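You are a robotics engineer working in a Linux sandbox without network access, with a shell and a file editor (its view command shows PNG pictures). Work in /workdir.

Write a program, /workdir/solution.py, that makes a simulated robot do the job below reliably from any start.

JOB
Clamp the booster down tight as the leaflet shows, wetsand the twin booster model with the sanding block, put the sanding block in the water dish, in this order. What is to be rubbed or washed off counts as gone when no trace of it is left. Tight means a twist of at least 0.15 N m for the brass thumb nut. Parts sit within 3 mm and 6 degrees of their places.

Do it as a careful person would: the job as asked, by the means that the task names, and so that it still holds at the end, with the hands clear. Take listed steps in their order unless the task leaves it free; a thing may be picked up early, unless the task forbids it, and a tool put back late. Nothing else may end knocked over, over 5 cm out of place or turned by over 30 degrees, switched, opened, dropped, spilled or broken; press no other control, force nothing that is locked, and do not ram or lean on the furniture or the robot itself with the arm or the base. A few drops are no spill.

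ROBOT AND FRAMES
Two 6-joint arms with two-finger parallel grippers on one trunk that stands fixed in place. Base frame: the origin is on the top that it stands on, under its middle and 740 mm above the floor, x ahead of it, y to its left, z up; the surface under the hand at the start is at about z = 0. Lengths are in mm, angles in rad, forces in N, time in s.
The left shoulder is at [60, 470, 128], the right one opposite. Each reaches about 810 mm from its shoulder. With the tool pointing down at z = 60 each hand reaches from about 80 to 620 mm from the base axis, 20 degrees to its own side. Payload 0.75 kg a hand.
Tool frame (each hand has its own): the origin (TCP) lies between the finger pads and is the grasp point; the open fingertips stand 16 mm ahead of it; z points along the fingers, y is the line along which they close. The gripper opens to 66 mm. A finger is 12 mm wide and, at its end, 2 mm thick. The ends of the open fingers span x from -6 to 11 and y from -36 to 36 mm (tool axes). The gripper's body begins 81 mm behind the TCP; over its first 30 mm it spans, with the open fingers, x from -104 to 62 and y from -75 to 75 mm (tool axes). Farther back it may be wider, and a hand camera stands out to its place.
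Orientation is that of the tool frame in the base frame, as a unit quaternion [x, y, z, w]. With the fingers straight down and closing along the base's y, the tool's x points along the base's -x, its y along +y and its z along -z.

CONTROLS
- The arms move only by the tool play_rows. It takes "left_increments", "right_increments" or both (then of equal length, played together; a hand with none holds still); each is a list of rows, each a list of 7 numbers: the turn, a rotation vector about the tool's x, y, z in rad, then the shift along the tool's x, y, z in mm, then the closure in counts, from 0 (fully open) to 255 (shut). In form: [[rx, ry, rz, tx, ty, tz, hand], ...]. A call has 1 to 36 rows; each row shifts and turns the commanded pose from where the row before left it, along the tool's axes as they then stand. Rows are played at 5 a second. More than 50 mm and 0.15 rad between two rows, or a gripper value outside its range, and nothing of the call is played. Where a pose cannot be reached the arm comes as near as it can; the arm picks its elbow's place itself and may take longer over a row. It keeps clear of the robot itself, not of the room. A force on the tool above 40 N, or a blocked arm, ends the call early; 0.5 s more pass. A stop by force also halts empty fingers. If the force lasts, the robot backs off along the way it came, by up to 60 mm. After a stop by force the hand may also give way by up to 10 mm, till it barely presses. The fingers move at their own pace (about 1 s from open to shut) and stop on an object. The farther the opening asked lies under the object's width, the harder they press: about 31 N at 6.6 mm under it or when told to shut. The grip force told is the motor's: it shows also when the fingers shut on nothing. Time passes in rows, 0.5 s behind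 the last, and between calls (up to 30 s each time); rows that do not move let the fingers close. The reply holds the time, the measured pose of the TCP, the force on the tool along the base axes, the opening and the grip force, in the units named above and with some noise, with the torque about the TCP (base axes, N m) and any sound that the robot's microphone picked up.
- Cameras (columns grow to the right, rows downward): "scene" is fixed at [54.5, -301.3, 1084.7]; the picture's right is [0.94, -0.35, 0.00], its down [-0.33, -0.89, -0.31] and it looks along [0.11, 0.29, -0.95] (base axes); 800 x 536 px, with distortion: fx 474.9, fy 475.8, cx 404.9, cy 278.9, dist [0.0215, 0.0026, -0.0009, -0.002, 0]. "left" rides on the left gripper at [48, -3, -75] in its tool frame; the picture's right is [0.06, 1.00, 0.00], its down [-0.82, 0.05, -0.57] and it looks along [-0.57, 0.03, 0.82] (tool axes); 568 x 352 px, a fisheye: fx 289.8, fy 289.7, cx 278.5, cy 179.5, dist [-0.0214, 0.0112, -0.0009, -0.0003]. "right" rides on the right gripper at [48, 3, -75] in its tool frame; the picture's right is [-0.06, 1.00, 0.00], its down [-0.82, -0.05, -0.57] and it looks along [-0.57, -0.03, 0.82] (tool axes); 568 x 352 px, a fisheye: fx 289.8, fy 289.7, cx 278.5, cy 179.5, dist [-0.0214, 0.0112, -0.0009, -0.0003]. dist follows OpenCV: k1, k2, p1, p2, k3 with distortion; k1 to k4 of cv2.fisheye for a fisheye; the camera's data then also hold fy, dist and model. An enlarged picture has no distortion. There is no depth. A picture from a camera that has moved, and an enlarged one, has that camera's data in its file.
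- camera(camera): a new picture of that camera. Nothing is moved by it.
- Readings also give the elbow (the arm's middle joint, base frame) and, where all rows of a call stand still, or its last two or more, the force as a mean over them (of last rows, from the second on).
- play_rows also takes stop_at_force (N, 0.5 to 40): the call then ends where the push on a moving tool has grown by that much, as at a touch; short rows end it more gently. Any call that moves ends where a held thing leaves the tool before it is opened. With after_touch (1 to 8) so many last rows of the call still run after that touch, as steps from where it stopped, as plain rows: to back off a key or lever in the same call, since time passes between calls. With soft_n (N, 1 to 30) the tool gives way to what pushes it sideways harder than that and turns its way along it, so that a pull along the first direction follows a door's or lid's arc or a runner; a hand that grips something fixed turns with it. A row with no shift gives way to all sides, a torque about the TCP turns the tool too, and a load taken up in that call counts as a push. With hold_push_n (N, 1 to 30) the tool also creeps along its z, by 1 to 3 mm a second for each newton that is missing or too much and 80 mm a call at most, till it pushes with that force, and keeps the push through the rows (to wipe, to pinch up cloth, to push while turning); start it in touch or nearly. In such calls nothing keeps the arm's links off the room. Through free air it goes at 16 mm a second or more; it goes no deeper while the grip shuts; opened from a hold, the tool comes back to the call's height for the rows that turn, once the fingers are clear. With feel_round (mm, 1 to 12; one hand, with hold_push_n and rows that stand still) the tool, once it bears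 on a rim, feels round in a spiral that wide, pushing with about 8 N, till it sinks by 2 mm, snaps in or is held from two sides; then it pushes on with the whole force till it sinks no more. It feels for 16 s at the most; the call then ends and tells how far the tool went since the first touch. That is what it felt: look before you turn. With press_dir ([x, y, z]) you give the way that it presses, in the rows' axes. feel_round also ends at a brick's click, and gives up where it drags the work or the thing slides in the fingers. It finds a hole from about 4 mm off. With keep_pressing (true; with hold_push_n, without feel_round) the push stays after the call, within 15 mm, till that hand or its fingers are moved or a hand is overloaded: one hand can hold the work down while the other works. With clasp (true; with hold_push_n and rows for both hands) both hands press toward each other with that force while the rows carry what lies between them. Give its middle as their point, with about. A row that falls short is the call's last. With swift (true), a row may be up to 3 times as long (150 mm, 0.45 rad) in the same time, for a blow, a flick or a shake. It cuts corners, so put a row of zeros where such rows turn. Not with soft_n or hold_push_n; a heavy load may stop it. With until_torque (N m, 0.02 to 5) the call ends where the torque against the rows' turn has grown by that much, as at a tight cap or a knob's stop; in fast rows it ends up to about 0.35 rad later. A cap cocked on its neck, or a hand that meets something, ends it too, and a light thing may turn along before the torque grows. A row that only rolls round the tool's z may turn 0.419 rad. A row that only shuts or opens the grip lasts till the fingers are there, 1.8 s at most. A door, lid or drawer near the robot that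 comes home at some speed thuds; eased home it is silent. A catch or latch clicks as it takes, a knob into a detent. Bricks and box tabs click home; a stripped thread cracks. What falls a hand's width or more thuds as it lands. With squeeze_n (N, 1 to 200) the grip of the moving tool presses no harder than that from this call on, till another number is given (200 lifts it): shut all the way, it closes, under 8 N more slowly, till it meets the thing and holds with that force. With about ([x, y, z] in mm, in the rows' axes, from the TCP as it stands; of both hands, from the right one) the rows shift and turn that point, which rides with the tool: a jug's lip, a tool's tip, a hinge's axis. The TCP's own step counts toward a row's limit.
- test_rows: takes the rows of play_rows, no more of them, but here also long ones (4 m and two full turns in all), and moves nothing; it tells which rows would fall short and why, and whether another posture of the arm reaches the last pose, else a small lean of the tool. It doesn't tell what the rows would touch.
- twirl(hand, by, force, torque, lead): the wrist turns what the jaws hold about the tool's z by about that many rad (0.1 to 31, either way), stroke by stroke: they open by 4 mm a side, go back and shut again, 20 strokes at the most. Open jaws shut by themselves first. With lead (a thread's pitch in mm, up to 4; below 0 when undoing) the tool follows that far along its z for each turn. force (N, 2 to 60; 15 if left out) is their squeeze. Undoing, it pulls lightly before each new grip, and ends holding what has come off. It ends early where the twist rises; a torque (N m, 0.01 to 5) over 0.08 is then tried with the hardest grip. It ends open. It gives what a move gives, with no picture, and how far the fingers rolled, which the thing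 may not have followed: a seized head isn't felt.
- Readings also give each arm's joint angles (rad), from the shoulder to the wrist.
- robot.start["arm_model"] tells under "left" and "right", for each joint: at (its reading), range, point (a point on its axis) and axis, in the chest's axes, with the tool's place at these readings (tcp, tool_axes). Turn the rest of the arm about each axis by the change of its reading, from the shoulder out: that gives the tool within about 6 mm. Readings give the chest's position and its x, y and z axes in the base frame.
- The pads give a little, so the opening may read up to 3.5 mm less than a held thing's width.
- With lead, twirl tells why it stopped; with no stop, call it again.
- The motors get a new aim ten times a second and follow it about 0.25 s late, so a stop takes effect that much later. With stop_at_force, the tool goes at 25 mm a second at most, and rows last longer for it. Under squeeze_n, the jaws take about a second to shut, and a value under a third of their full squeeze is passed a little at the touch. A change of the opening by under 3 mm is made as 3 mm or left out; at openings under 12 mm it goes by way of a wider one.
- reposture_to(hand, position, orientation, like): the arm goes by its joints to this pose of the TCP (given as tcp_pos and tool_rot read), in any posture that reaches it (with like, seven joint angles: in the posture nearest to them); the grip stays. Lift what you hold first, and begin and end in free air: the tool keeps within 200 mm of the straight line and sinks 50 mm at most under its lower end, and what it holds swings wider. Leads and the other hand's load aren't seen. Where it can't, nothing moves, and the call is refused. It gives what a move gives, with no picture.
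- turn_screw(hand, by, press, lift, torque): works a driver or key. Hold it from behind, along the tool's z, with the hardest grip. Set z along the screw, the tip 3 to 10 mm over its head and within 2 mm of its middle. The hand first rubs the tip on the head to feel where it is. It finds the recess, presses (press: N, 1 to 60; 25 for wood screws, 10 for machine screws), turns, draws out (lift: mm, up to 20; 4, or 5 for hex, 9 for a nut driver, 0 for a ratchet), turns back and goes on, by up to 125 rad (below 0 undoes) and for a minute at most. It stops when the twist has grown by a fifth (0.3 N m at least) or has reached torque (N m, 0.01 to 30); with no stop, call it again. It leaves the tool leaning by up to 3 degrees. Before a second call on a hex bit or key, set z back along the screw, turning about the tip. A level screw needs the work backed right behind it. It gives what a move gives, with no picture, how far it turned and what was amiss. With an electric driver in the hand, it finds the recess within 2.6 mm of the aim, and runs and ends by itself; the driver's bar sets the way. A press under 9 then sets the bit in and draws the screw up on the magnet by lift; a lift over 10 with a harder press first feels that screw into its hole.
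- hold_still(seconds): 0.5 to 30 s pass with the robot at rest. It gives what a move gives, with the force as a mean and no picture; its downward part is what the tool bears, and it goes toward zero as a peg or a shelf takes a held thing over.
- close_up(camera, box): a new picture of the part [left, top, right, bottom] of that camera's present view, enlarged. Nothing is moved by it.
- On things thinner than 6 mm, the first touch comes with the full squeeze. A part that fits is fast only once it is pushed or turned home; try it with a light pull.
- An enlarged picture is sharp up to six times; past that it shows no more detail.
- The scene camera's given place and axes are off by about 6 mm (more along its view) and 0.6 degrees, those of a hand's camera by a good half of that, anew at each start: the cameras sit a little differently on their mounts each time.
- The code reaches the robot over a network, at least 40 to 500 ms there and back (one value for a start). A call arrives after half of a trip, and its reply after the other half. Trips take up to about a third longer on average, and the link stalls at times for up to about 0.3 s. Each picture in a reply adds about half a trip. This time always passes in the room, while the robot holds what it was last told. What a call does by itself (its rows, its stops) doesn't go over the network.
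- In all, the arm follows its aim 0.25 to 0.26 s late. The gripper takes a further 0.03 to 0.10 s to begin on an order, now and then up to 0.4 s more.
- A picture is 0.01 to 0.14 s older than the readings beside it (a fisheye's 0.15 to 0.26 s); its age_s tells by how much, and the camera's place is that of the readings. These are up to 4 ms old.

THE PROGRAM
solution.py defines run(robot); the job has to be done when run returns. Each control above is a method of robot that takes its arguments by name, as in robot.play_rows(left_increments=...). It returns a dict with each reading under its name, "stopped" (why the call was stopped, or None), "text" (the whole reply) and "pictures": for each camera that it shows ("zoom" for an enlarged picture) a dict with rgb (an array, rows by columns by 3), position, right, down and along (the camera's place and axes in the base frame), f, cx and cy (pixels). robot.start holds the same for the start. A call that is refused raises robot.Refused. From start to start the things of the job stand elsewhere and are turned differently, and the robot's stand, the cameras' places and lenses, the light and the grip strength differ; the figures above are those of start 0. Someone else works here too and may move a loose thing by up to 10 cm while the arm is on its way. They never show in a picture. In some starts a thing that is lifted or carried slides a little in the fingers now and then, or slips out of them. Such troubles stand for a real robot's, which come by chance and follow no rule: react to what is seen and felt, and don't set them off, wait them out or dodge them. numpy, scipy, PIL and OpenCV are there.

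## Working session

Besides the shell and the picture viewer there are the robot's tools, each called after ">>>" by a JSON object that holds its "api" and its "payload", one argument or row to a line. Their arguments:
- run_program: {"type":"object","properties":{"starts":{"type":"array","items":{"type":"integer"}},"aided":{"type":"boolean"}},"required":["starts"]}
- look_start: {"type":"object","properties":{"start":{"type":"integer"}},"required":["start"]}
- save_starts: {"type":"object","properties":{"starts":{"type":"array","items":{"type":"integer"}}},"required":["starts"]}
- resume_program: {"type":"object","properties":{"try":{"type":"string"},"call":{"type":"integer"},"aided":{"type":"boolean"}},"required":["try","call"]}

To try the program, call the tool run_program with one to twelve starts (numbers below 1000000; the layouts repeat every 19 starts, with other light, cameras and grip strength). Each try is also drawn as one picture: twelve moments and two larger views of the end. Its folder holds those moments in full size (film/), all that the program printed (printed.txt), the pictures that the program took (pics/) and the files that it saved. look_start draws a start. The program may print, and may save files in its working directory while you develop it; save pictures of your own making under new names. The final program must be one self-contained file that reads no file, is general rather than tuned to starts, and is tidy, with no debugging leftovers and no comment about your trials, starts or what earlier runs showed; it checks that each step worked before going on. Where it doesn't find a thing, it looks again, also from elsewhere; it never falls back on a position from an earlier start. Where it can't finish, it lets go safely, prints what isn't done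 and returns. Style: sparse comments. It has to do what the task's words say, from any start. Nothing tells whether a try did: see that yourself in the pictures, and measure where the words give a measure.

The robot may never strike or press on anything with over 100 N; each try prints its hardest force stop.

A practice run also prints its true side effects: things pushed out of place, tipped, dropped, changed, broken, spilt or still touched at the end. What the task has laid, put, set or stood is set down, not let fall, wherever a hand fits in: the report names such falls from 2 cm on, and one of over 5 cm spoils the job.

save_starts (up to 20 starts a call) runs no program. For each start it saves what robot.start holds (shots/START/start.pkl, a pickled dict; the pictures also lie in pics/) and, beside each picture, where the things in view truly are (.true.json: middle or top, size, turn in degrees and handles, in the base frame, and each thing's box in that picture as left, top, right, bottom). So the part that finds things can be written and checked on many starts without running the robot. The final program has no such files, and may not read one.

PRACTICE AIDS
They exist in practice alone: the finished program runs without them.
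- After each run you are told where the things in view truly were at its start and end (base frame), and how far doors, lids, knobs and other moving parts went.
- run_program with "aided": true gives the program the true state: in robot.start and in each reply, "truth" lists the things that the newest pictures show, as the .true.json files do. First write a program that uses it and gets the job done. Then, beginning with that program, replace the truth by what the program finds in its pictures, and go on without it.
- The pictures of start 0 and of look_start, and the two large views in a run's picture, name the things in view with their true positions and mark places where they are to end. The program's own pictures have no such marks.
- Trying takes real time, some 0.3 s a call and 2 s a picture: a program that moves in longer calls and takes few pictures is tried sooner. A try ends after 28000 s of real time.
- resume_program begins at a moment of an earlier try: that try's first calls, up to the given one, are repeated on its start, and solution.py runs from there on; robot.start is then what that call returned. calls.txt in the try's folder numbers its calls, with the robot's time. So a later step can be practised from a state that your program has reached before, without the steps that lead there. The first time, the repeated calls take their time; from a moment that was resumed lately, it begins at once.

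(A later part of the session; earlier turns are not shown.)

```bash
cd /workdir && cat src/h_cell.py
```

```text
# ---------------------------------------------------------------- moving about and looking

LOST = 110.0


class Cell:
    """Both hands in the world that they know."""

    def __init__(self, robot):
        self.robot, self.world = robot, World()
        self.hands = [Hand(robot, "left"), Hand(robot, "right")]
        self.scene_lens, self.scene_shift = View(robot.start["pictures"]["scene"]), np.zeros(3)
        self.side_view = self.scene_lens.T[2, 2] > -0.82
        self.calibrated = False

    def raised(self, hand, q):
        """The joint readings next to q that keep the hand and its load over all things and off the camera pole."""
        T = hand.chain.forward(q + hand.error)
        points = hand_points(round(hand.gap))
        if hand.load:
            points = np.vstack([points, apply(hand.hold, hand.load.shape.points)])
        points = apply(T, points)
        lift = max((self.world.ceiling(points) - points[:, 2]).max(), 0)
        pushes = np.arange(0, 150, 5)[:, None] * unit(T[:3, 3] * [1, 1, 0])
        push = next((push for push in pushes if norm((points + push)[:, :2]).min() > 45), pushes[-1])
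        if not lift and not push.any():
            return q
        higher = hand.joints(hand.lifted(moved(T, push), lift), 1, 0)
        if higher is None or np.abs(higher - q).max() > 1.0:
            return q + np.array([0, -1, 0, 0, 0, 0]) * lift / norm(T[:2, 3] - hand.chain.shoulder[:2])
        return higher

    def travel(self, hand, goal):
        """Up, across and down to the goal."""
        end = hand.joints(goal)
        if end is None:
            raise Mishap(f"the {hand.side} arm does not reach there")
        way = offset(goal, hand.T)
        if norm(way[:3]) < 30 and np.abs(end - hand.q).max() < 0.4:
            return hand.move(goal)
        hand.move(hand.chain.forward(self.raised(hand, hand.q) + hand.error), 25)
        hand.resync()
        if max(abs(hand.q[0]), abs(end[0])) > 110 * DEG:
            self.swing(hand, hand.joints(self.folded(hand, 65)))
        self.swing(hand, self.raised(hand, end))
        hand.move(goal, 20)

    def swing(self, hand, top):
        for count in range(1, 120):
            ends = [hand.chain.forward(q) for q in np.linspace(hand.q, top, count + 1)[[0, 1, -2, -1]]]
            steps = np.array([offset(*ends[:2]), offset(*ends[2:])])
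            if norm(steps[:, :3]).max() < 28 and norm(steps[:, 3:]).max() < 0.12:
                break
        if not hand.follow([self.raised(hand, q) for q in np.linspace(hand.q, top, count + 1)[1:]]):
            raise Mishap(f"the {hand.side} arm was stopped on its way")

    def folded(self, hand, degrees, reach=220, height=198):
        """The arm folded in, and swung inward by so many degrees."""
        R = rot(-hand.sign * degrees * DEG * EZ)
        return pose(hand.chain.shoulder * [1, 1, 0] + R @ (reach, 0, height), R @ DOWN)

    def park(self, hand, *where):
        if norm(offset(self.folded(hand, *where), hand.T)[:3]) > 30:
            self.travel(hand, self.folded(hand, *where))

    def other(self, hand):
        return self.hands[hand is self.hands[0]]

    def use(self, hand):
        """Gets the other hand out of this one's way."""
        if self.other(hand).T[0, 3] > -50:
            self.park(self.other(hand), 0)
        return hand

    def scene_close_up(self, low, high):
        view = enlarged(self.robot, "scene", low, high)
        view.T = moved(view.T, self.scene_shift)
        return view

    def clear_the_view(self, degrees):
        """Parks both arms. For a camera at the side, the elbows are lowest with the arms stretched ahead."""
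        for hand in self.hands:
            self.park(hand, *((0, 450) if self.side_view else (degrees,)))

    def scene_views(self):
        for degrees in (0,) if self.side_view else (135, 0):
            self.clear_the_view(degrees)
            yield mosaic(self.scene_lens, self.scene_close_up)

    def hand_views(self):
        """Each hand looks out over the top from several sides, and once back toward its shoulder."""
        for where, spin in (((50, 130, 300), 0), ((45, 460, 260), 160), ((10, 130, 300), 0), ((85, 130, 300), 0)):
            for hand in self.hands:
                self.use(hand).open(FULL_OPENING)
                self.travel(hand, self.folded(hand, *where) @ turn(EZ, hand.sign * spin * DEG))
                yield mosaic(hand.lens_at(hand.T), hand.close_up)

    def search(self, kinds, views):
        """Goes through the views till all things of these kinds are found. Faint or far ones count only at the end."""
        world, unsure = self.world, []
        for view in views:
            world.board = world.board or find_board(view)
            for kind in filter(world.missing, kinds if world.board else []):
                for thing, score in find_all(view, world, kind, world.missing(kind)):
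                    if score > 0.6 and thing.doubt < 20:
                        world.things.append(thing)
                    else:
                        unsure.append((score, thing))
            dbg('survey', len(unsure), [(t.kind, t.centre.round().tolist(), round(float(t.T[2, 2]), 2)) for t in world.things])  #dbg
            if not world.missing(*kinds):
                return True
        for _, thing in sorted(unsure, key=lambda item: -item[0]):
            if world.missing(thing.kind) and all(other.beside(thing.centre) > thing.doubt / 2 for other in world.all(thing.kind)):
                world.things.append(thing)
        return not world.missing(*kinds)

    def find_plate(self):
        """Looks at the plate till a view confirms its place."""
        plate = self.world.plate
        hand = self.use(self.hands[int(plate.centre[1] < 0)])
        hand.open(FULL_OPENING)
        for goal in self.viewpoints(hand, plate.centre, 3):
            self.travel(hand, goal)
            with contextlib.suppress(Mishap):
                if norm(self.observe(hand, plate)[:2]) < 4:
                    return

    def survey(self, afresh, close):
        """Finds what is lost or, afresh, all loose things; if close, then first with the hands' cameras."""
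        plate = self.world.plate
        if plate.doubt > 20 or afresh:
            self.find_plate()
        self.world.things = [thing for thing in self.world.things
                             if thing is plate or thing.seat is not None or not (afresh or thing.doubt == LOST)]
        views = [self.scene_views(), self.hand_views()][::-1 if close or self.side_view else 1]
        if self.world.missing() and not self.search(COUNTS, itertools.chain(*views)):
            raise Mishap("not all things are found")

    def blockers(self, view, thing):
        near = [other for other in self.world.things if other is not thing and other.kind != "plate"
                and other.doubt < 6 and norm(other.centre - thing.centre) < 200]
        fingers = [(finger_shape(round(hand.gap)), thing.T @ inv(hand.hold) @ FINGERS, 1.5) for hand in self.hands if hand.load is thing]
        return view.blockers[:1] + fingers + [(other.shape, other.T, 1.0) for other in near]

    def find(self, view, thing):
        view.blockers = self.blockers(view, thing)
        loose = thing.seat is None and thing.kind != "plate" and all(hand.load is not thing for hand in self.hands)
        fit = locate(view, thing, self.world.board if loose else None)
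        if thing.kind == "booster":
            fit.T = by_seams(view, fit.T)
        dbg_fit(view, thing, fit)  #dbg
        return fit

    def observe(self, hand, thing, view=None):
        """Finds the thing with the hand's camera, and tells how far it is from where it was thought to be."""
        view = view or hand.look(thing.outline(thing.doubt))
        fit, before = self.find(view, thing), thing.T
        if fit.score < 0.42 or fit.sight < 0.04:
            thing.doubt = LOST
            raise Mishap(f"the {thing.kind} is not where it was seen")
        self.world.put(thing, fit.T, 3.0)
        ground = self.world.ground(thing.outline(3))
        if thing.kind in GRASPS and np.ptp(ground) == 0 and level(thing)[2, 3] < ground[0] + 8:
            if slope(lying(thing)[:3, :3] @ thing.T[2, :3]) > 5 * DEG:
                flat = laid_flat(view, thing, ground[0])
                again = best_fit(view, thing.shape, [flat], belief((10, 10, 1.5), (0.5, 0.5, 6)), flat)
                thing.T = again.T if again.score > fit.score - 0.15 else fit.T
            if slope(lying(thing)[:3, :3] @ thing.T[2, :3]) < 5 * DEG:
                thing.T = laid_flat(view, thing, np.clip(level(thing)[2, 3], ground[0], ground[0] + 1.5))
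        return offset(thing.T, before)

    def check_hold(self, hand, view=None):
        """Finds how the load sits between the fingers."""
        thing = hand.load
        thing.T = hand.T @ hand.hold
        if abs(hand.gap - hand.grasp.width) > 4.5:
            raise Mishap(f"the {thing.kind} is not in the fingers")
        view = view or hand.look(thing.outline(4))
        view.blockers = view.blockers[:1]
        axes, guess = view.tool[:3, :3], view.tool @ hand.hold
        prior = belief((4, 0.6, 4), (4 if thing.kind == "booster" else 0.7, 6, 0.7), axes)
        starts = [nudged(guess, np.r_[axes @ (x, 0, z), 0, 0, 0]) for x, z in ((0, 0), (3, 0), (-3, 0), (0, 3), (0, -3))]
        fit = best_fit(view, thing.shape, starts, prior, view.tool @ inv(hand.grasp.T))
        if thing.kind == "booster":
            fit.T = by_seams(view, fit.T, ways=[1])
        dbg_fit(view, thing, fit, 'hold', offset(inv(view.tool) @ fit.T, inv(hand.grasp.T)) * [1, 1, 1, 57, 57, 57])  #dbg
        if fit.score < 0.4:
            raise Mishap(f"the {thing.kind} sits askew in the fingers")
        hand.hold, thing.T = inv(view.tool) @ fit.T, fit.T

    def viewpoints(self, hand, point, count):
        """Poses from which the hand's camera sees the point, as unlike each other as can be."""
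        found = []
        for bearing, back, height, aside in itertools.product(range(0, 360, 30), range(30, 400, 70), (145, 210), (-20, 20)):
            R = rot(EZ * bearing * DEG)
            T = pose(point * [1, 1, 0] + R @ (-back, 0, height), R @ rot(EZ * aside * DEG) @ DOWN)
            q = hand.joints(T, 20, 0.2)
            if q is not None and self.world.clearance(T, FULL_OPENING) >= 20:
                found.append((back + height, np.r_[T[:3, 3], 70 * q[5]], T))
        nearest = min(item[0] for item in found)
        found = sorted((item for item in found if item[0] <= nearest + 150), key=lambda item: item[0])
        chosen = found[:1]
        while len(chosen) < count:
            chosen.append(max(found, key=lambda item: min(norm(item[1] - other[1]) for other in chosen)))
        return [item[2] for item in chosen[:1] + sorted(chosen[1:], key=lambda item: item[1][3])]

    def calibrate(self, hand, sightings):
        """Looks at the plate and the fingertips from several sides, and finds the arm's and the camera's errors."""
        plate, tips = self.world.plate, []
        for goal in self.viewpoints(hand, plate.centre, 5):
            self.travel(hand, goal)
            plate.doubt = 14.0 if tips else LOST if self.side_view and not sightings else 34.0
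            ends = apply(hand.T @ FINGERS, [(-8, -42, 20), (12, 42, -5)])
            view = hand.look(np.vstack([plate.outline(plate.doubt / 2), ends]))
            fit = self.find(view, plate)
            if fit.score < 0.5 or fit.sight < 0.3:
                continue
            sightings.append((hand, view.q, inv(view.T) @ fit.T, fit.info))
            view.T, view.blockers = MOUNTS[hand.side], []
            starts = [shift(x, 0, z) for x in (-1, 3, 7) for z in (-3, 0, 3)]
            tips.append(best_fit(view, finger_shape(round(hand.gap), 30), starts, belief(4, 0.05)).T[:3, 3])
            hand.tips = np.median(tips, axis=0)
            self.adjust(sightings)
        dbg('tips', np.array(tips).round(1).tolist())  #dbg
        if len(tips) < 3:
            raise Mishap(f"the {hand.side} camera does not find the plate")

    def get_bearings(self):
        """Finds the plate, calibrates both arms on it, and by that the scene camera."""
        world, sightings = self.world, []
        world.things, world.board = [], None
        from_afar = self.search(["plate"], self.scene_views())
        if not from_afar and not self.search(["plate"], self.hand_views()):
            raise Mishap("the plate is not found")
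        seen = world.plate.centre
        for hand in self.hands[::-1]:
            self.calibrate(self.use(hand), sightings)
        self.scene_shift = (world.plate.centre - seen) * [1, 1, 0] * from_afar
        world.plate.rest, world.board.T = world.plate.T, moved(world.board.T, self.scene_shift)
        self.calibrated = True

    def adjust(self, sightings):
        """The joint errors, camera turns and plate pose that agree best with all sightings."""
        hands = [hand for hand in self.hands if any(hand is item[0] for item in sightings)]
        plate = self.world.plate
        level = pose((*plate.T[:2, 3], BOARD_TOP), rot(EZ * heading(plate.T)))
        spread = np.r_[15, 15, 1, np.array([0.5, 0.5, 3] + [0.7, 0.5, 0.5, 2, 2, 4, 0.4, 0.4, 0.4] * len(hands)) * DEG]
        noise = np.linalg.inv(belief(0.5, 0.2))
        weights = [np.linalg.cholesky(np.linalg.inv(np.linalg.inv(item[3]) + noise)).T for item in sightings]

        def misses(x):
            for hand, own in zip(hands, (x * spread)[6:].reshape(-1, 9)):
                hand.error = own[:6]
                hand.mount = FINGERS @ pose(R=rot(own[6:])) @ pose(-hand.tips) @ MOUNTS[hand.side]
            plate.T = nudged(level, (x * spread)[:6])
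            return np.concatenate([x] + [W @ offset(hand.chain.forward(q + hand.error) @ hand.mount @ seen, plate.T)
                                         for (hand, q, seen, _), W in zip(sightings, weights)])

        left = misses(least_squares(misses, np.zeros(len(spread)), loss="soft_l1", f_scale=2, max_nfev=15).x)
        plate.doubt = 3.0
        dbg('adjust', hands[-1].error / DEG, 'plate', fmt(plate.T), 'rms', left[len(spread):].std().round(2))  #dbg
```

```bash
cd /workdir && cat src/i_handling.py src/j_job.py
```

```text
# ---------------------------------------------------------------- taking, carrying and setting down

HALF_TURN = turn(EZ, np.pi)


class Handler(Cell):
    def reach_cost(self, hand, T, grasp, above):
        """What speaks against holding a thing at T and coming from so high above; inf if it cannot be done."""
        tool = T @ grasp.T
        slack = hand.chain.slack(moved(tool, above * EZ))
        return grasp.cost + max(30 - slack, 0) / 8 if slack > 7 and slope(-tool[:3, 2]) < 37 * DEG else np.inf

    def pose_cost(self, hand, thing, T, grasp, above, opening):
        tool, cost = T @ grasp.T, self.reach_cost(hand, T, grasp, above)
        joints = [hand.joints(moved(tool, h * EZ), 7, 0.1) for h in (0, above)] if cost < np.inf else [None]
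        if any(q is None for q in joints) or np.abs(joints[0] - joints[1]).max() > 1.0:
            return np.inf
        if norm(np.linspace(hand.chain.shoulder, apply(tool, hand.chain.wrist), 30)[:, :2]).min() < 75:
            return np.inf
        room = min(self.world.clearance(moved(tool, h * EZ), opening, [thing]) for h in (0, 12))
        return cost + max(9 - room, 0) / 2 + max(abs(joints[0][5]) - 2.4, 0) if room > 2 else np.inf

    def holds(self, thing, poses, above, straight=False):
        """All ways to hold the thing at each of the poses, as {(hand, grasp): cost}."""
        costs = {(hand, grasp): max(self.pose_cost(hand, thing, T, grasp, above, grasp.opening) for T in poses)
                 for hand in self.hands for grasp in GRASPS[thing.kind] if not (straight and grasp.pitch)}
        return {way: cost for way, cost in costs.items() if cost < np.inf}

    def spot_between(self, thing, givers, takers):
        """A free level place where one of the givers can set the thing down and one of the takers can take it."""
        turns = [0] if thing.kind == "nut" else range(0, 360, 15)
        spots = []
        for x, y, angle in itertools.product(range(100, 480, 20), range(-300, 301, 20), turns):
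            T = pose((x, y, 0), rot(EZ * angle * DEG))
            T[2, 3] = self.world.ground(T[:3, 3])
            cost = sum(min(base + self.reach_cost(hand, T, grasp, 25) for (hand, grasp), base in ways[:12])
                       for ways in (givers, takers))
            if cost < np.inf:
                spots.append((cost + norm(T[:3, 3] - thing.T[:3, 3]) / 400, T))
        for _, T in sorted(spots, key=lambda item: item[0]):
            if self.world.room_for(thing, T):
                best = [next((way for way, _ in ways[:12] if self.pose_cost(way[0], thing, T, way[1], 25, way[1].opening + 6) < np.inf), None)
                        for ways in (givers, takers)]
                if all(best):
                    return (*best[0], T)
        raise Mishap(f"there is no place to hand the {thing.kind} over")

    def grip(self, hand, thing, grasp):
        """Shuts the fingers on the thing. False where it turns out to lie so that the grasp cannot be had."""
        self.use(hand).open(grasp.opening)
        for _ in range(3):
            self.travel(hand, hand.lifted(thing.T @ grasp.T, 55))
            change = self.observe(hand, thing)
            if norm(change[3:]) > 2 or self.pose_cost(hand, thing, thing.T, grasp, 20, grasp.opening) == np.inf:
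                return False
            if norm(change[:3]) < 12:
                break
        hand.move(moved(thing.T @ grasp.T, 30 * EZ))
        if norm(self.observe(hand, thing)[3:]) > 2 or self.reach_cost(hand, thing.T, grasp, 0) == np.inf:
            return False
        fingers = apply(thing.T @ grasp.T, hand_points(round(grasp.opening)))
        over_board = fingers[self.world.board.beside(fingers) < 8, 2].min(initial=np.inf) - BOARD_TOP
        goal = moved(thing.T @ grasp.T, max(2.5 - over_board, 0) * EZ)
        hand.move(moved(goal, 20 * EZ), 5)
        hand.settle(moved(goal, 20 * EZ), 1.0)
        if not hand.go_on(moved(goal, 2 * EZ), 4, stop_at_force=12):
            raise Mishap(f"the fingers met something beside the {thing.kind}")
        for _ in range(2):
            if hand.T[2, 3] > goal[2, 3] + 1.5:
                hand.go_on(moved(hand.T, (goal[2, 3] + 0.8 - hand.T[2, 3]) * EZ), 2)
        hand.shut()
        dbg('shut', hand.gap, hand.reply[hand.side + '_grip_force'], offset(hand.T, goal)[:3])  #dbg
        hand.grasp, hand.hold = grasp, inv(goal) @ thing.T
        return True

    def pick(self, hand, thing, grasp):
        if not self.grip(hand, thing, grasp):
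            return False
        hand.load = thing
        hand.move(moved(hand.T, 20 * EZ), 7)
        hand.move(hand.lifted(hand.T, 30))
        self.check_hold(hand)
        return True

    def height_over(self, hand, T):
        return (inv(T) @ hand.T @ hand.hold)[2, 3]

    def release(self, hand, rise):
        here = hand.T
        if hand.load:
            hand.load.T, hand.load.doubt = here @ hand.hold, 4.0
        hand.open(hand.grasp.opening)
        hand.load = None
        dbg('opened', offset(hand.T, here)[:3])  #dbg
        hand.resync()
        dbg('resynced', offset(hand.T, here)[:3])  #dbg
        for height in (8, rise):
            hand.move(moved(here, height * EZ), 2 + height / 6)
            dbg('rose', offset(hand.T, moved(here, height * EZ))[:3])  #dbg

    def set_down(self, hand, T):
        hand.load.seat = None
        self.travel(hand, moved(T @ inv(hand.hold), 22 * EZ))
        with contextlib.suppress(Mishap):
            self.check_hold(hand)
        hand.move(moved(T @ inv(hand.hold), 6 * EZ), 5)
        hand.press(3, 10)
        dbg('set down, above by', self.height_over(hand, T))  #dbg
        self.release(hand, 22)

    def meeting(self, thing, givers):
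        """One of the givers, the other hand's upright grasp, and a pose in mid-air where both can hold the thing."""
        pairs = []
        for ((giver, first), cost), second in itertools.product(givers, (g for g in GRASPS[thing.kind] if g.upright)):
            room = hands_apart(first.T, first.opening, second.T, second.opening)
            if room > 3 and -0.75 < first.T[:3, 2] @ second.T[:3, 2]:
                pairs.append((cost + second.cost + max(14 - room, 0), giver, first, second))
        spots = np.array(list(itertools.product((260, 320), range(-120, 121, 60), (185,))))
        spots = spots[np.argsort(-self.world.plate.beside(spots))]
        for _, giver, first, second in sorted(pairs, key=lambda item: item[0]):
            up, out = unit(-first.T[:3, 2] - second.T[:3, 2]), giver.sign * unit(second.T[:3, 2] - first.T[:3, 2])
            for spot, angle in itertools.product(spots, (0, 20, -20)):
                T = pose(spot, rot(EZ * angle * DEG) @ [np.cross(out, up), out, up]) @ pose(-thing.shape.centre)
                ways = [(hand, T @ grasp.T @ shift(z=-back)) for back in (0, 100)
                        for hand, grasp in ((giver, first), (self.other(giver), second))]
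                joints = [hand.joints(tool, 30, 0.3) for hand, tool in ways]
                if all(q is not None and abs(q[3]) < 1.6 for q in joints) and all(
                        self.world.clearance(tool, FULL_OPENING, [thing]) > 15 for _, tool in ways):
                    dbg('meeting', thing.kind, giver.side, first.pitch, second.pitch, second.T[:3, 3], round(_, 1), spot, angle, np.array(joints).round(1).tolist())  #dbg
                    return giver, first, second, T
        raise Mishap(f"the hands cannot turn the {thing.kind} upright")

    def turn_upright(self, thing, givers):
        """One hand holds the thing up, the other takes it by its top and sets it down."""
        giver, first, second, T = self.meeting(thing, givers)
        if not self.pick(giver, thing, first):
            return
        taker = self.other(giver)
        taker.open(second.opening)
        self.travel(giver, T @ first.T)
        self.check_hold(giver)
        thing.doubt = 10.0
        self.travel(taker, thing.T @ second.T @ shift(z=-100))
        try:
            for back in (55, 32):
                taker.move(thing.T @ second.T @ shift(z=-back), 10)
                self.observe(taker, thing)
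            for back in (16, 0):
                taker.move(thing.T @ second.T @ shift(z=-back), 3, stop_at_force=15)
                dbg('taker', offset(taker.T, thing.T @ second.T @ shift(z=-back)) * [1, 1, 1, 57, 57, 57])  #dbg
            taker.shut()
            dbg('taken', taker.gap, taker.force, giver.gap, giver.force)  #dbg
            if abs(taker.gap - second.width) > 4.5:
                raise Mishap(f"the {thing.kind} was not handed over")
            giver.load, taker.load, taker.grasp, taker.hold = None, thing, second, inv(second.T)
        finally:
            hand, grasp = (taker, second) if giver.load else (giver, first)
            hand.open(grasp.opening)
            hand.move(hand.T @ shift(z=-100), 8)
            self.park(hand, 0)
        self.check_hold(taker)
        self.put_aside(taker)

    def preview(self, hand, T):
        """The empty hand finds the plate from where its load is going to hide it."""
        self.use(hand).open(FULL_OPENING)
        self.travel(hand, T)
        self.observe(hand, self.world.plate)

    def fetch(self, thing, targets, above):
        """Takes the thing so that it can go to all poses of one of the targets, handing it over if need be."""
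        ends = [self.holds(thing, poses, above, thing.kind == "nut") for poses in targets]
        for _ in range(6):
            starts = self.holds(thing, [thing.T], 20)
            direct = [(starts[way] + cost, way, i) for i, end in enumerate(ends) for way, cost in end.items() if way in starts]
            takers = sorted((item for end in ends for item in end.items()), key=lambda item: item[1])
            givers = sorted(starts.items(), key=lambda item: item[1])
            if not takers or not givers:
                break
            if direct:
                _, (hand, grasp), i = min(direct, key=lambda item: item[0])
                dbg('direct', thing.kind, hand.side, grasp.pitch, _)  #dbg
                if thing.kind == "booster":
                    self.preview(hand, moved(targets[i][0] @ grasp.T, above * EZ))
                if self.pick(hand, thing, grasp):
                    return hand, i
            elif thing.T[2, 2] < 0.7:
                self.turn_upright(thing, givers)
            else:
                hand, grasp, T = self.spot_between(thing, givers, takers)
                dbg('via', thing.kind, hand.side, grasp.pitch, fmt(T))  #dbg
                if self.pick(hand, thing, grasp):
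                    self.set_down(hand, T)
        raise Mishap(f"no hand can bring the {thing.kind} to its place")

    def put_aside(self, hand):
        """Sets the load down at the nearest free place."""
        thing, grasp = hand.load, hand.grasp
        rest = min(RESTS[thing.kind], key=lambda T: (T @ grasp.T)[2, 2])
        spots = [pose((x, y, 0), rot(EZ * a * DEG)) @ rest
                 for x, y, a in itertools.product(range(110, 480, 25), range(-400, 401, 25), range(0, 360, 45))]
        here = hand.T @ hand.hold
        for T in sorted(spots, key=lambda T: norm(offset(T, here) * [1, 1, 0, 40, 40, 40])):
            T = moved(T, self.world.ground(T[:3, 3]) * EZ)
            if self.world.room_for(thing, T) and self.pose_cost(hand, thing, T, grasp, 25, grasp.opening + 6) < grasp.cost + 2:
                return self.set_down(hand, T)
        raise Mishap(f"there is no place to put the {thing.kind} down")

    def free_hands(self):
        """Gets both hands empty and up into free air. A hand that is low over the plate may have shifted it."""
        for hand in self.hands:
            hand.send(hand.rows_to(hand.aim))
            for plate in self.world.all("plate"):
                if plate.beside(hand.T[:3, 3]) < 20 and hand.T[2, 3] < 135:
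                    plate.doubt = max(plate.doubt, 35.0)
            if hand.load and hand.gap < hand.grasp.width - 9:
                hand.load.doubt, hand.load = LOST, None
            if not hand.load and hand.closure == 255:
                hand.open(hand.gap + 12)
            hand.move(hand.chain.forward(self.raised(hand, hand.q) + hand.error), 8, free=False)
        for hand in self.hands:
            if hand.load:
                self.put_aside(hand)


# ---------------------------------------------------------------- the job

SEATS = [("saddle", shift(x, 0, SADDLE_SEAT), PIN_TIP if x == 0 else STUD_TIP) for x in (0, -STUD_X, STUD_X)]
SEATS += [("booster", shift(z=BOOSTER_SEAT), 50.0)]
SEATS += [("bar", shift(x, 0, BAR_SEAT), STUD_TIP - 12) for x in (-STUD_X, STUD_X)]
SEATS += [("nut", shift(x, 0, NUT_SEAT), STUD_TIP) for x in (-STUD_X, STUD_X)]
SEATED = {"saddle": (4.3, 4.3), "booster": (6, 7.5), "bar": (5, 7), "nut": (9.5, 13)}
ROLL = 2.4
TIGHT = 0.195
TWIST_PER_RAD = 0.1


def present_twist(nut):
    """The nut's last three twists, each carried on to its present turn, as a mean."""
    turned, twists = np.array([(0, 0)] * 3 + nut.twists)[-3:].T
    return np.mean(twists + TWIST_PER_RAD * np.minimum(nut.turned - turned, 0.6))


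class Job(Handler):
    def sight(self, hand, seat):
        """Finds the plate and the load in one picture."""
        plate = self.world.plate
        hand.load.T = hand.T @ hand.hold
        around = apply(plate.T @ shift(*seat[:2, 3]), list(itertools.product((-75, 75), (-60, 60), (PLATE_TOP,))))
        view = hand.look(np.vstack([around, hand.load.outline()]))
        self.check_hold(hand, view)
        self.observe(hand, plate, view)

    def over(self, hand, seat, height):
        """The tool pose that holds the load over its seat, its underside that high on the plate."""
        return self.world.plate.T @ shift(z=height - seat[2, 3]) @ seat @ inv(hand.hold)

    def line_up(self, hand, seat, entry):
        """Brings the load just over the place where it enters. If it slips from here on, it may fall into its seat."""
        if hand.load.kind == "booster":
            self.travel(hand, self.over(hand, seat, STUD_TIP + 12))
            hand.load.seat = seat
            self.check_hold(hand)
            hand.settle(self.over(hand, seat, STUD_TIP + 4), 0.8)
            if not hand.go_on(self.over(hand, seat, entry + 6), 5, stop_at_force=10):
                raise Mishap("the booster does not pass the studs")
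        else:
            self.travel(hand, self.over(hand, seat, entry + 14))
            hand.load.seat = seat
            self.sight(hand, seat)
            hand.move(self.over(hand, seat, entry + 6), 5)
            self.sight(hand, seat)
        hand.settle(self.over(hand, seat, entry + 3), 0.5)

    def press_home(self, hand, seat):
        """Presses the load down and, unless it is the brittle booster, feels for the way in if it stays high."""
        home, down, kind = self.world.plate.T @ seat, -self.world.plate.T[:3, 2], hand.load.kind
        force, feeling = (3, {}) if kind == "booster" else (5, {"feel_round": 4})
        for number, options in enumerate(({}, {}, feeling, {}, feeling)):
            hand.press(force, 0 if options else self.height_over(hand, home), down, **options)
            dbg('pressed', offset(hand.T @ hand.hold, home) * [1, 1, 1, 57, 57, 57])  #dbg
            if self.height_over(hand, home) < SEATED[kind][number > 1]:
                return
        raise Mishap(f"the {kind} does not go down to its seat")

    def look_at_seat(self, hand, thing, turns=(0,)):
        """The fit of the thing on or over its seat, and whether it is in its place."""
        plate = self.world.plate
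        thing.T = plate.T @ thing.seat
        view = hand.look(thing.outline(6 if len(turns) == 1 else 30))
        view.blockers = self.blockers(view, thing) + [(plate.shape, plate.T, 0.5)]
        starts = [thing.T @ shift(x, y, z) for x, y in ((0, 0), (2, 0), (-2, 0), (0, 2), (0, -2)) for z in (0, 6)]
        fit = best_fit(view, thing.shape, starts, belief((2, 2, 3), 1), thing.T)
        if len(turns) > 1 and fit.score < 0.6:
            starts = sweep(view, thing.shape, [thing.T @ shift(z=z) @ turn(EZ, a * DEG) for a in turns for z in (0, 7, 14)], 5)
            fit = max(fit, best_fit(view, thing.shape, starts or [thing.T], belief(3, 6)), key=lambda fit: fit.score)
        miss = offset(inv(plate.T) @ fit.T, thing.seat)
        dbg_fit(view, thing, fit, 'seat', miss * [1, 1, 1, 57, 57, 57])  #dbg
        near = norm(miss[:2]) < 5 and (thing.kind == "nut" or miss[2] < SEATED[thing.kind][1] + 1.5 and norm(miss[3:]) < 6 * DEG)
        return fit, near and fit.score > (0.35 if thing.kind == "nut" else 0.45)

    def sits(self, thing, hand=None):
        """Whether the thing is in its place, in doubt seen from several sides. If it is not, it counts as loose."""
        if hand and self.look_at_seat(hand, thing)[1]:
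            return True
        point, fits = (self.world.plate.T @ thing.seat)[:3, 3], []
        hand = self.use(hand or self.hands[int(point[1] < 0)])
        for goal in self.viewpoints(hand, point, 3):
            self.travel(hand, goal)
            with contextlib.suppress(Mishap):
                self.observe(hand, self.world.plate)
            fit, good = self.look_at_seat(hand, thing, range(-90, 90, 5))
            if good:
                return True
            fits.append(fit)
        best = max(fits, key=lambda fit: fit.score)
        thing.seat, thing.T = None, best.T
        if best.score < 0.55:
            raise Mishap(f"the {thing.kind} is not in its place")
        return False

    def stroke_nut(self, hand, nut, angle, **options):
        """Rolls the wrist by up to that angle, after taking a new grip if it is near its end."""
        way = np.sign(angle)
        if way * hand.rolled > ROLL - 0.3:
            hand.open(hand.grasp.opening - 4)
            hand.roll(-way * ROLL - hand.rolled)
            drop = hand.T[2, 3] - (self.world.plate.T @ nut.seat @ hand.grasp.T)[2, 3] - 2
            if abs(drop) > 1:
                hand.go_on(moved(hand.T, -0.7 * drop * EZ), 3)
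            hand.shut()
        if abs(hand.gap - hand.grasp.width) > 3:
            raise Mishap("the nut is not between the fingers")
        if nut.turned < 4 and way > 0:
            options.update(hand.pressing(2, -EZ))
        before = hand.rolled
        done = hand.roll(way * min(abs(angle), ROLL - way * before), **options)
        nut.turned += hand.rolled - before
        dbg('nut', round(nut.turned, 1), 'at', hand.T[:3, 3], 'f', hand.force, 'twist %.2f' % hand.twist(), hand.gap)  #dbg
        return done

    def tighten(self, hand, nut):
        """Turns the nut down, in smaller steps as its twist rises. If it jams at the start, it is backed off."""
        idle, last = [0.04], nut.turned + 64
        for _ in range(70):
            snug = max((twist for _, twist in nut.twists[-3:]), default=0) > 0.085
            step = 0.3 if snug else np.clip(34 - nut.turned, 1, 2 * ROLL)
            stopped = not self.stroke_nut(hand, nut, step, until_torque=0.3) and "torque" in (hand.reply["stopped"] or "")
            if nut.turned > 27:
                nut.twists.append((nut.turned, hand.twist() - np.median(idle)))
                dbg('twist', round(present_twist(nut), 3))  #dbg
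                if stopped or present_twist(nut) > TIGHT:
                    return
            elif stopped or hand.twist() > TIGHT + 0.08:
                while nut.turned > -2 and self.stroke_nut(hand, nut, -2 * ROLL):
                    pass
            else:
                idle.append(hand.twist())
            if nut.turned > last:
                break
        raise Mishap("the nut does not get tight")

    def bring(self, kind, seat, entry):
        """Puts the nearest loose thing of the kind on the seat, and gives it and the hand that still grips it."""
        thing = min((t for t in self.world.all(kind) if t.seat is None), key=lambda t: norm(t.centre - self.world.plate.centre))
        seats = [seat, seat @ HALF_TURN]
        hand, i = self.fetch(thing, [[self.world.plate.T @ s] for s in seats], STUD_TIP + 14 - seat[2, 3])
        self.line_up(hand, seats[i], entry)
        self.press_home(hand, seats[i])
        return thing, hand

    def grip_again(self, nut):
        nut.T, nut.doubt = self.world.plate.T @ shift(z=3) @ nut.seat, 8.0
        ways = self.holds(nut, [nut.T], 20, straight=True)
        hand, grasp = min(ways, key=ways.get)
        if not self.grip(hand, nut, grasp):
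            raise Mishap("no hand reaches the nut on its stud")
        return hand

    def fit(self, kind, seat, entry):
        """Fits a thing on the seat, going on from where an earlier attempt has left it."""
        thing = next((t for t in self.world.all(kind) if t.seat is not None and norm(offset(t.seat, seat)[:3]) < 1), None)
        there = thing and (thing.turned > 4 or self.sits(thing))
        if kind == "nut":
            thing, hand = (thing, self.grip_again(thing)) if there else self.bring(kind, seat, entry)
            hand.load = None
            self.tighten(hand, thing)
            return self.release(hand, 45)
        for _ in range(3):
            if there:
                return
            thing, hand = self.bring(kind, seat, entry)
            self.release(hand, 45)
            there = self.sits(thing, hand)
        if not there:
            raise Mishap(f"the {kind} does not stay in its place")
```

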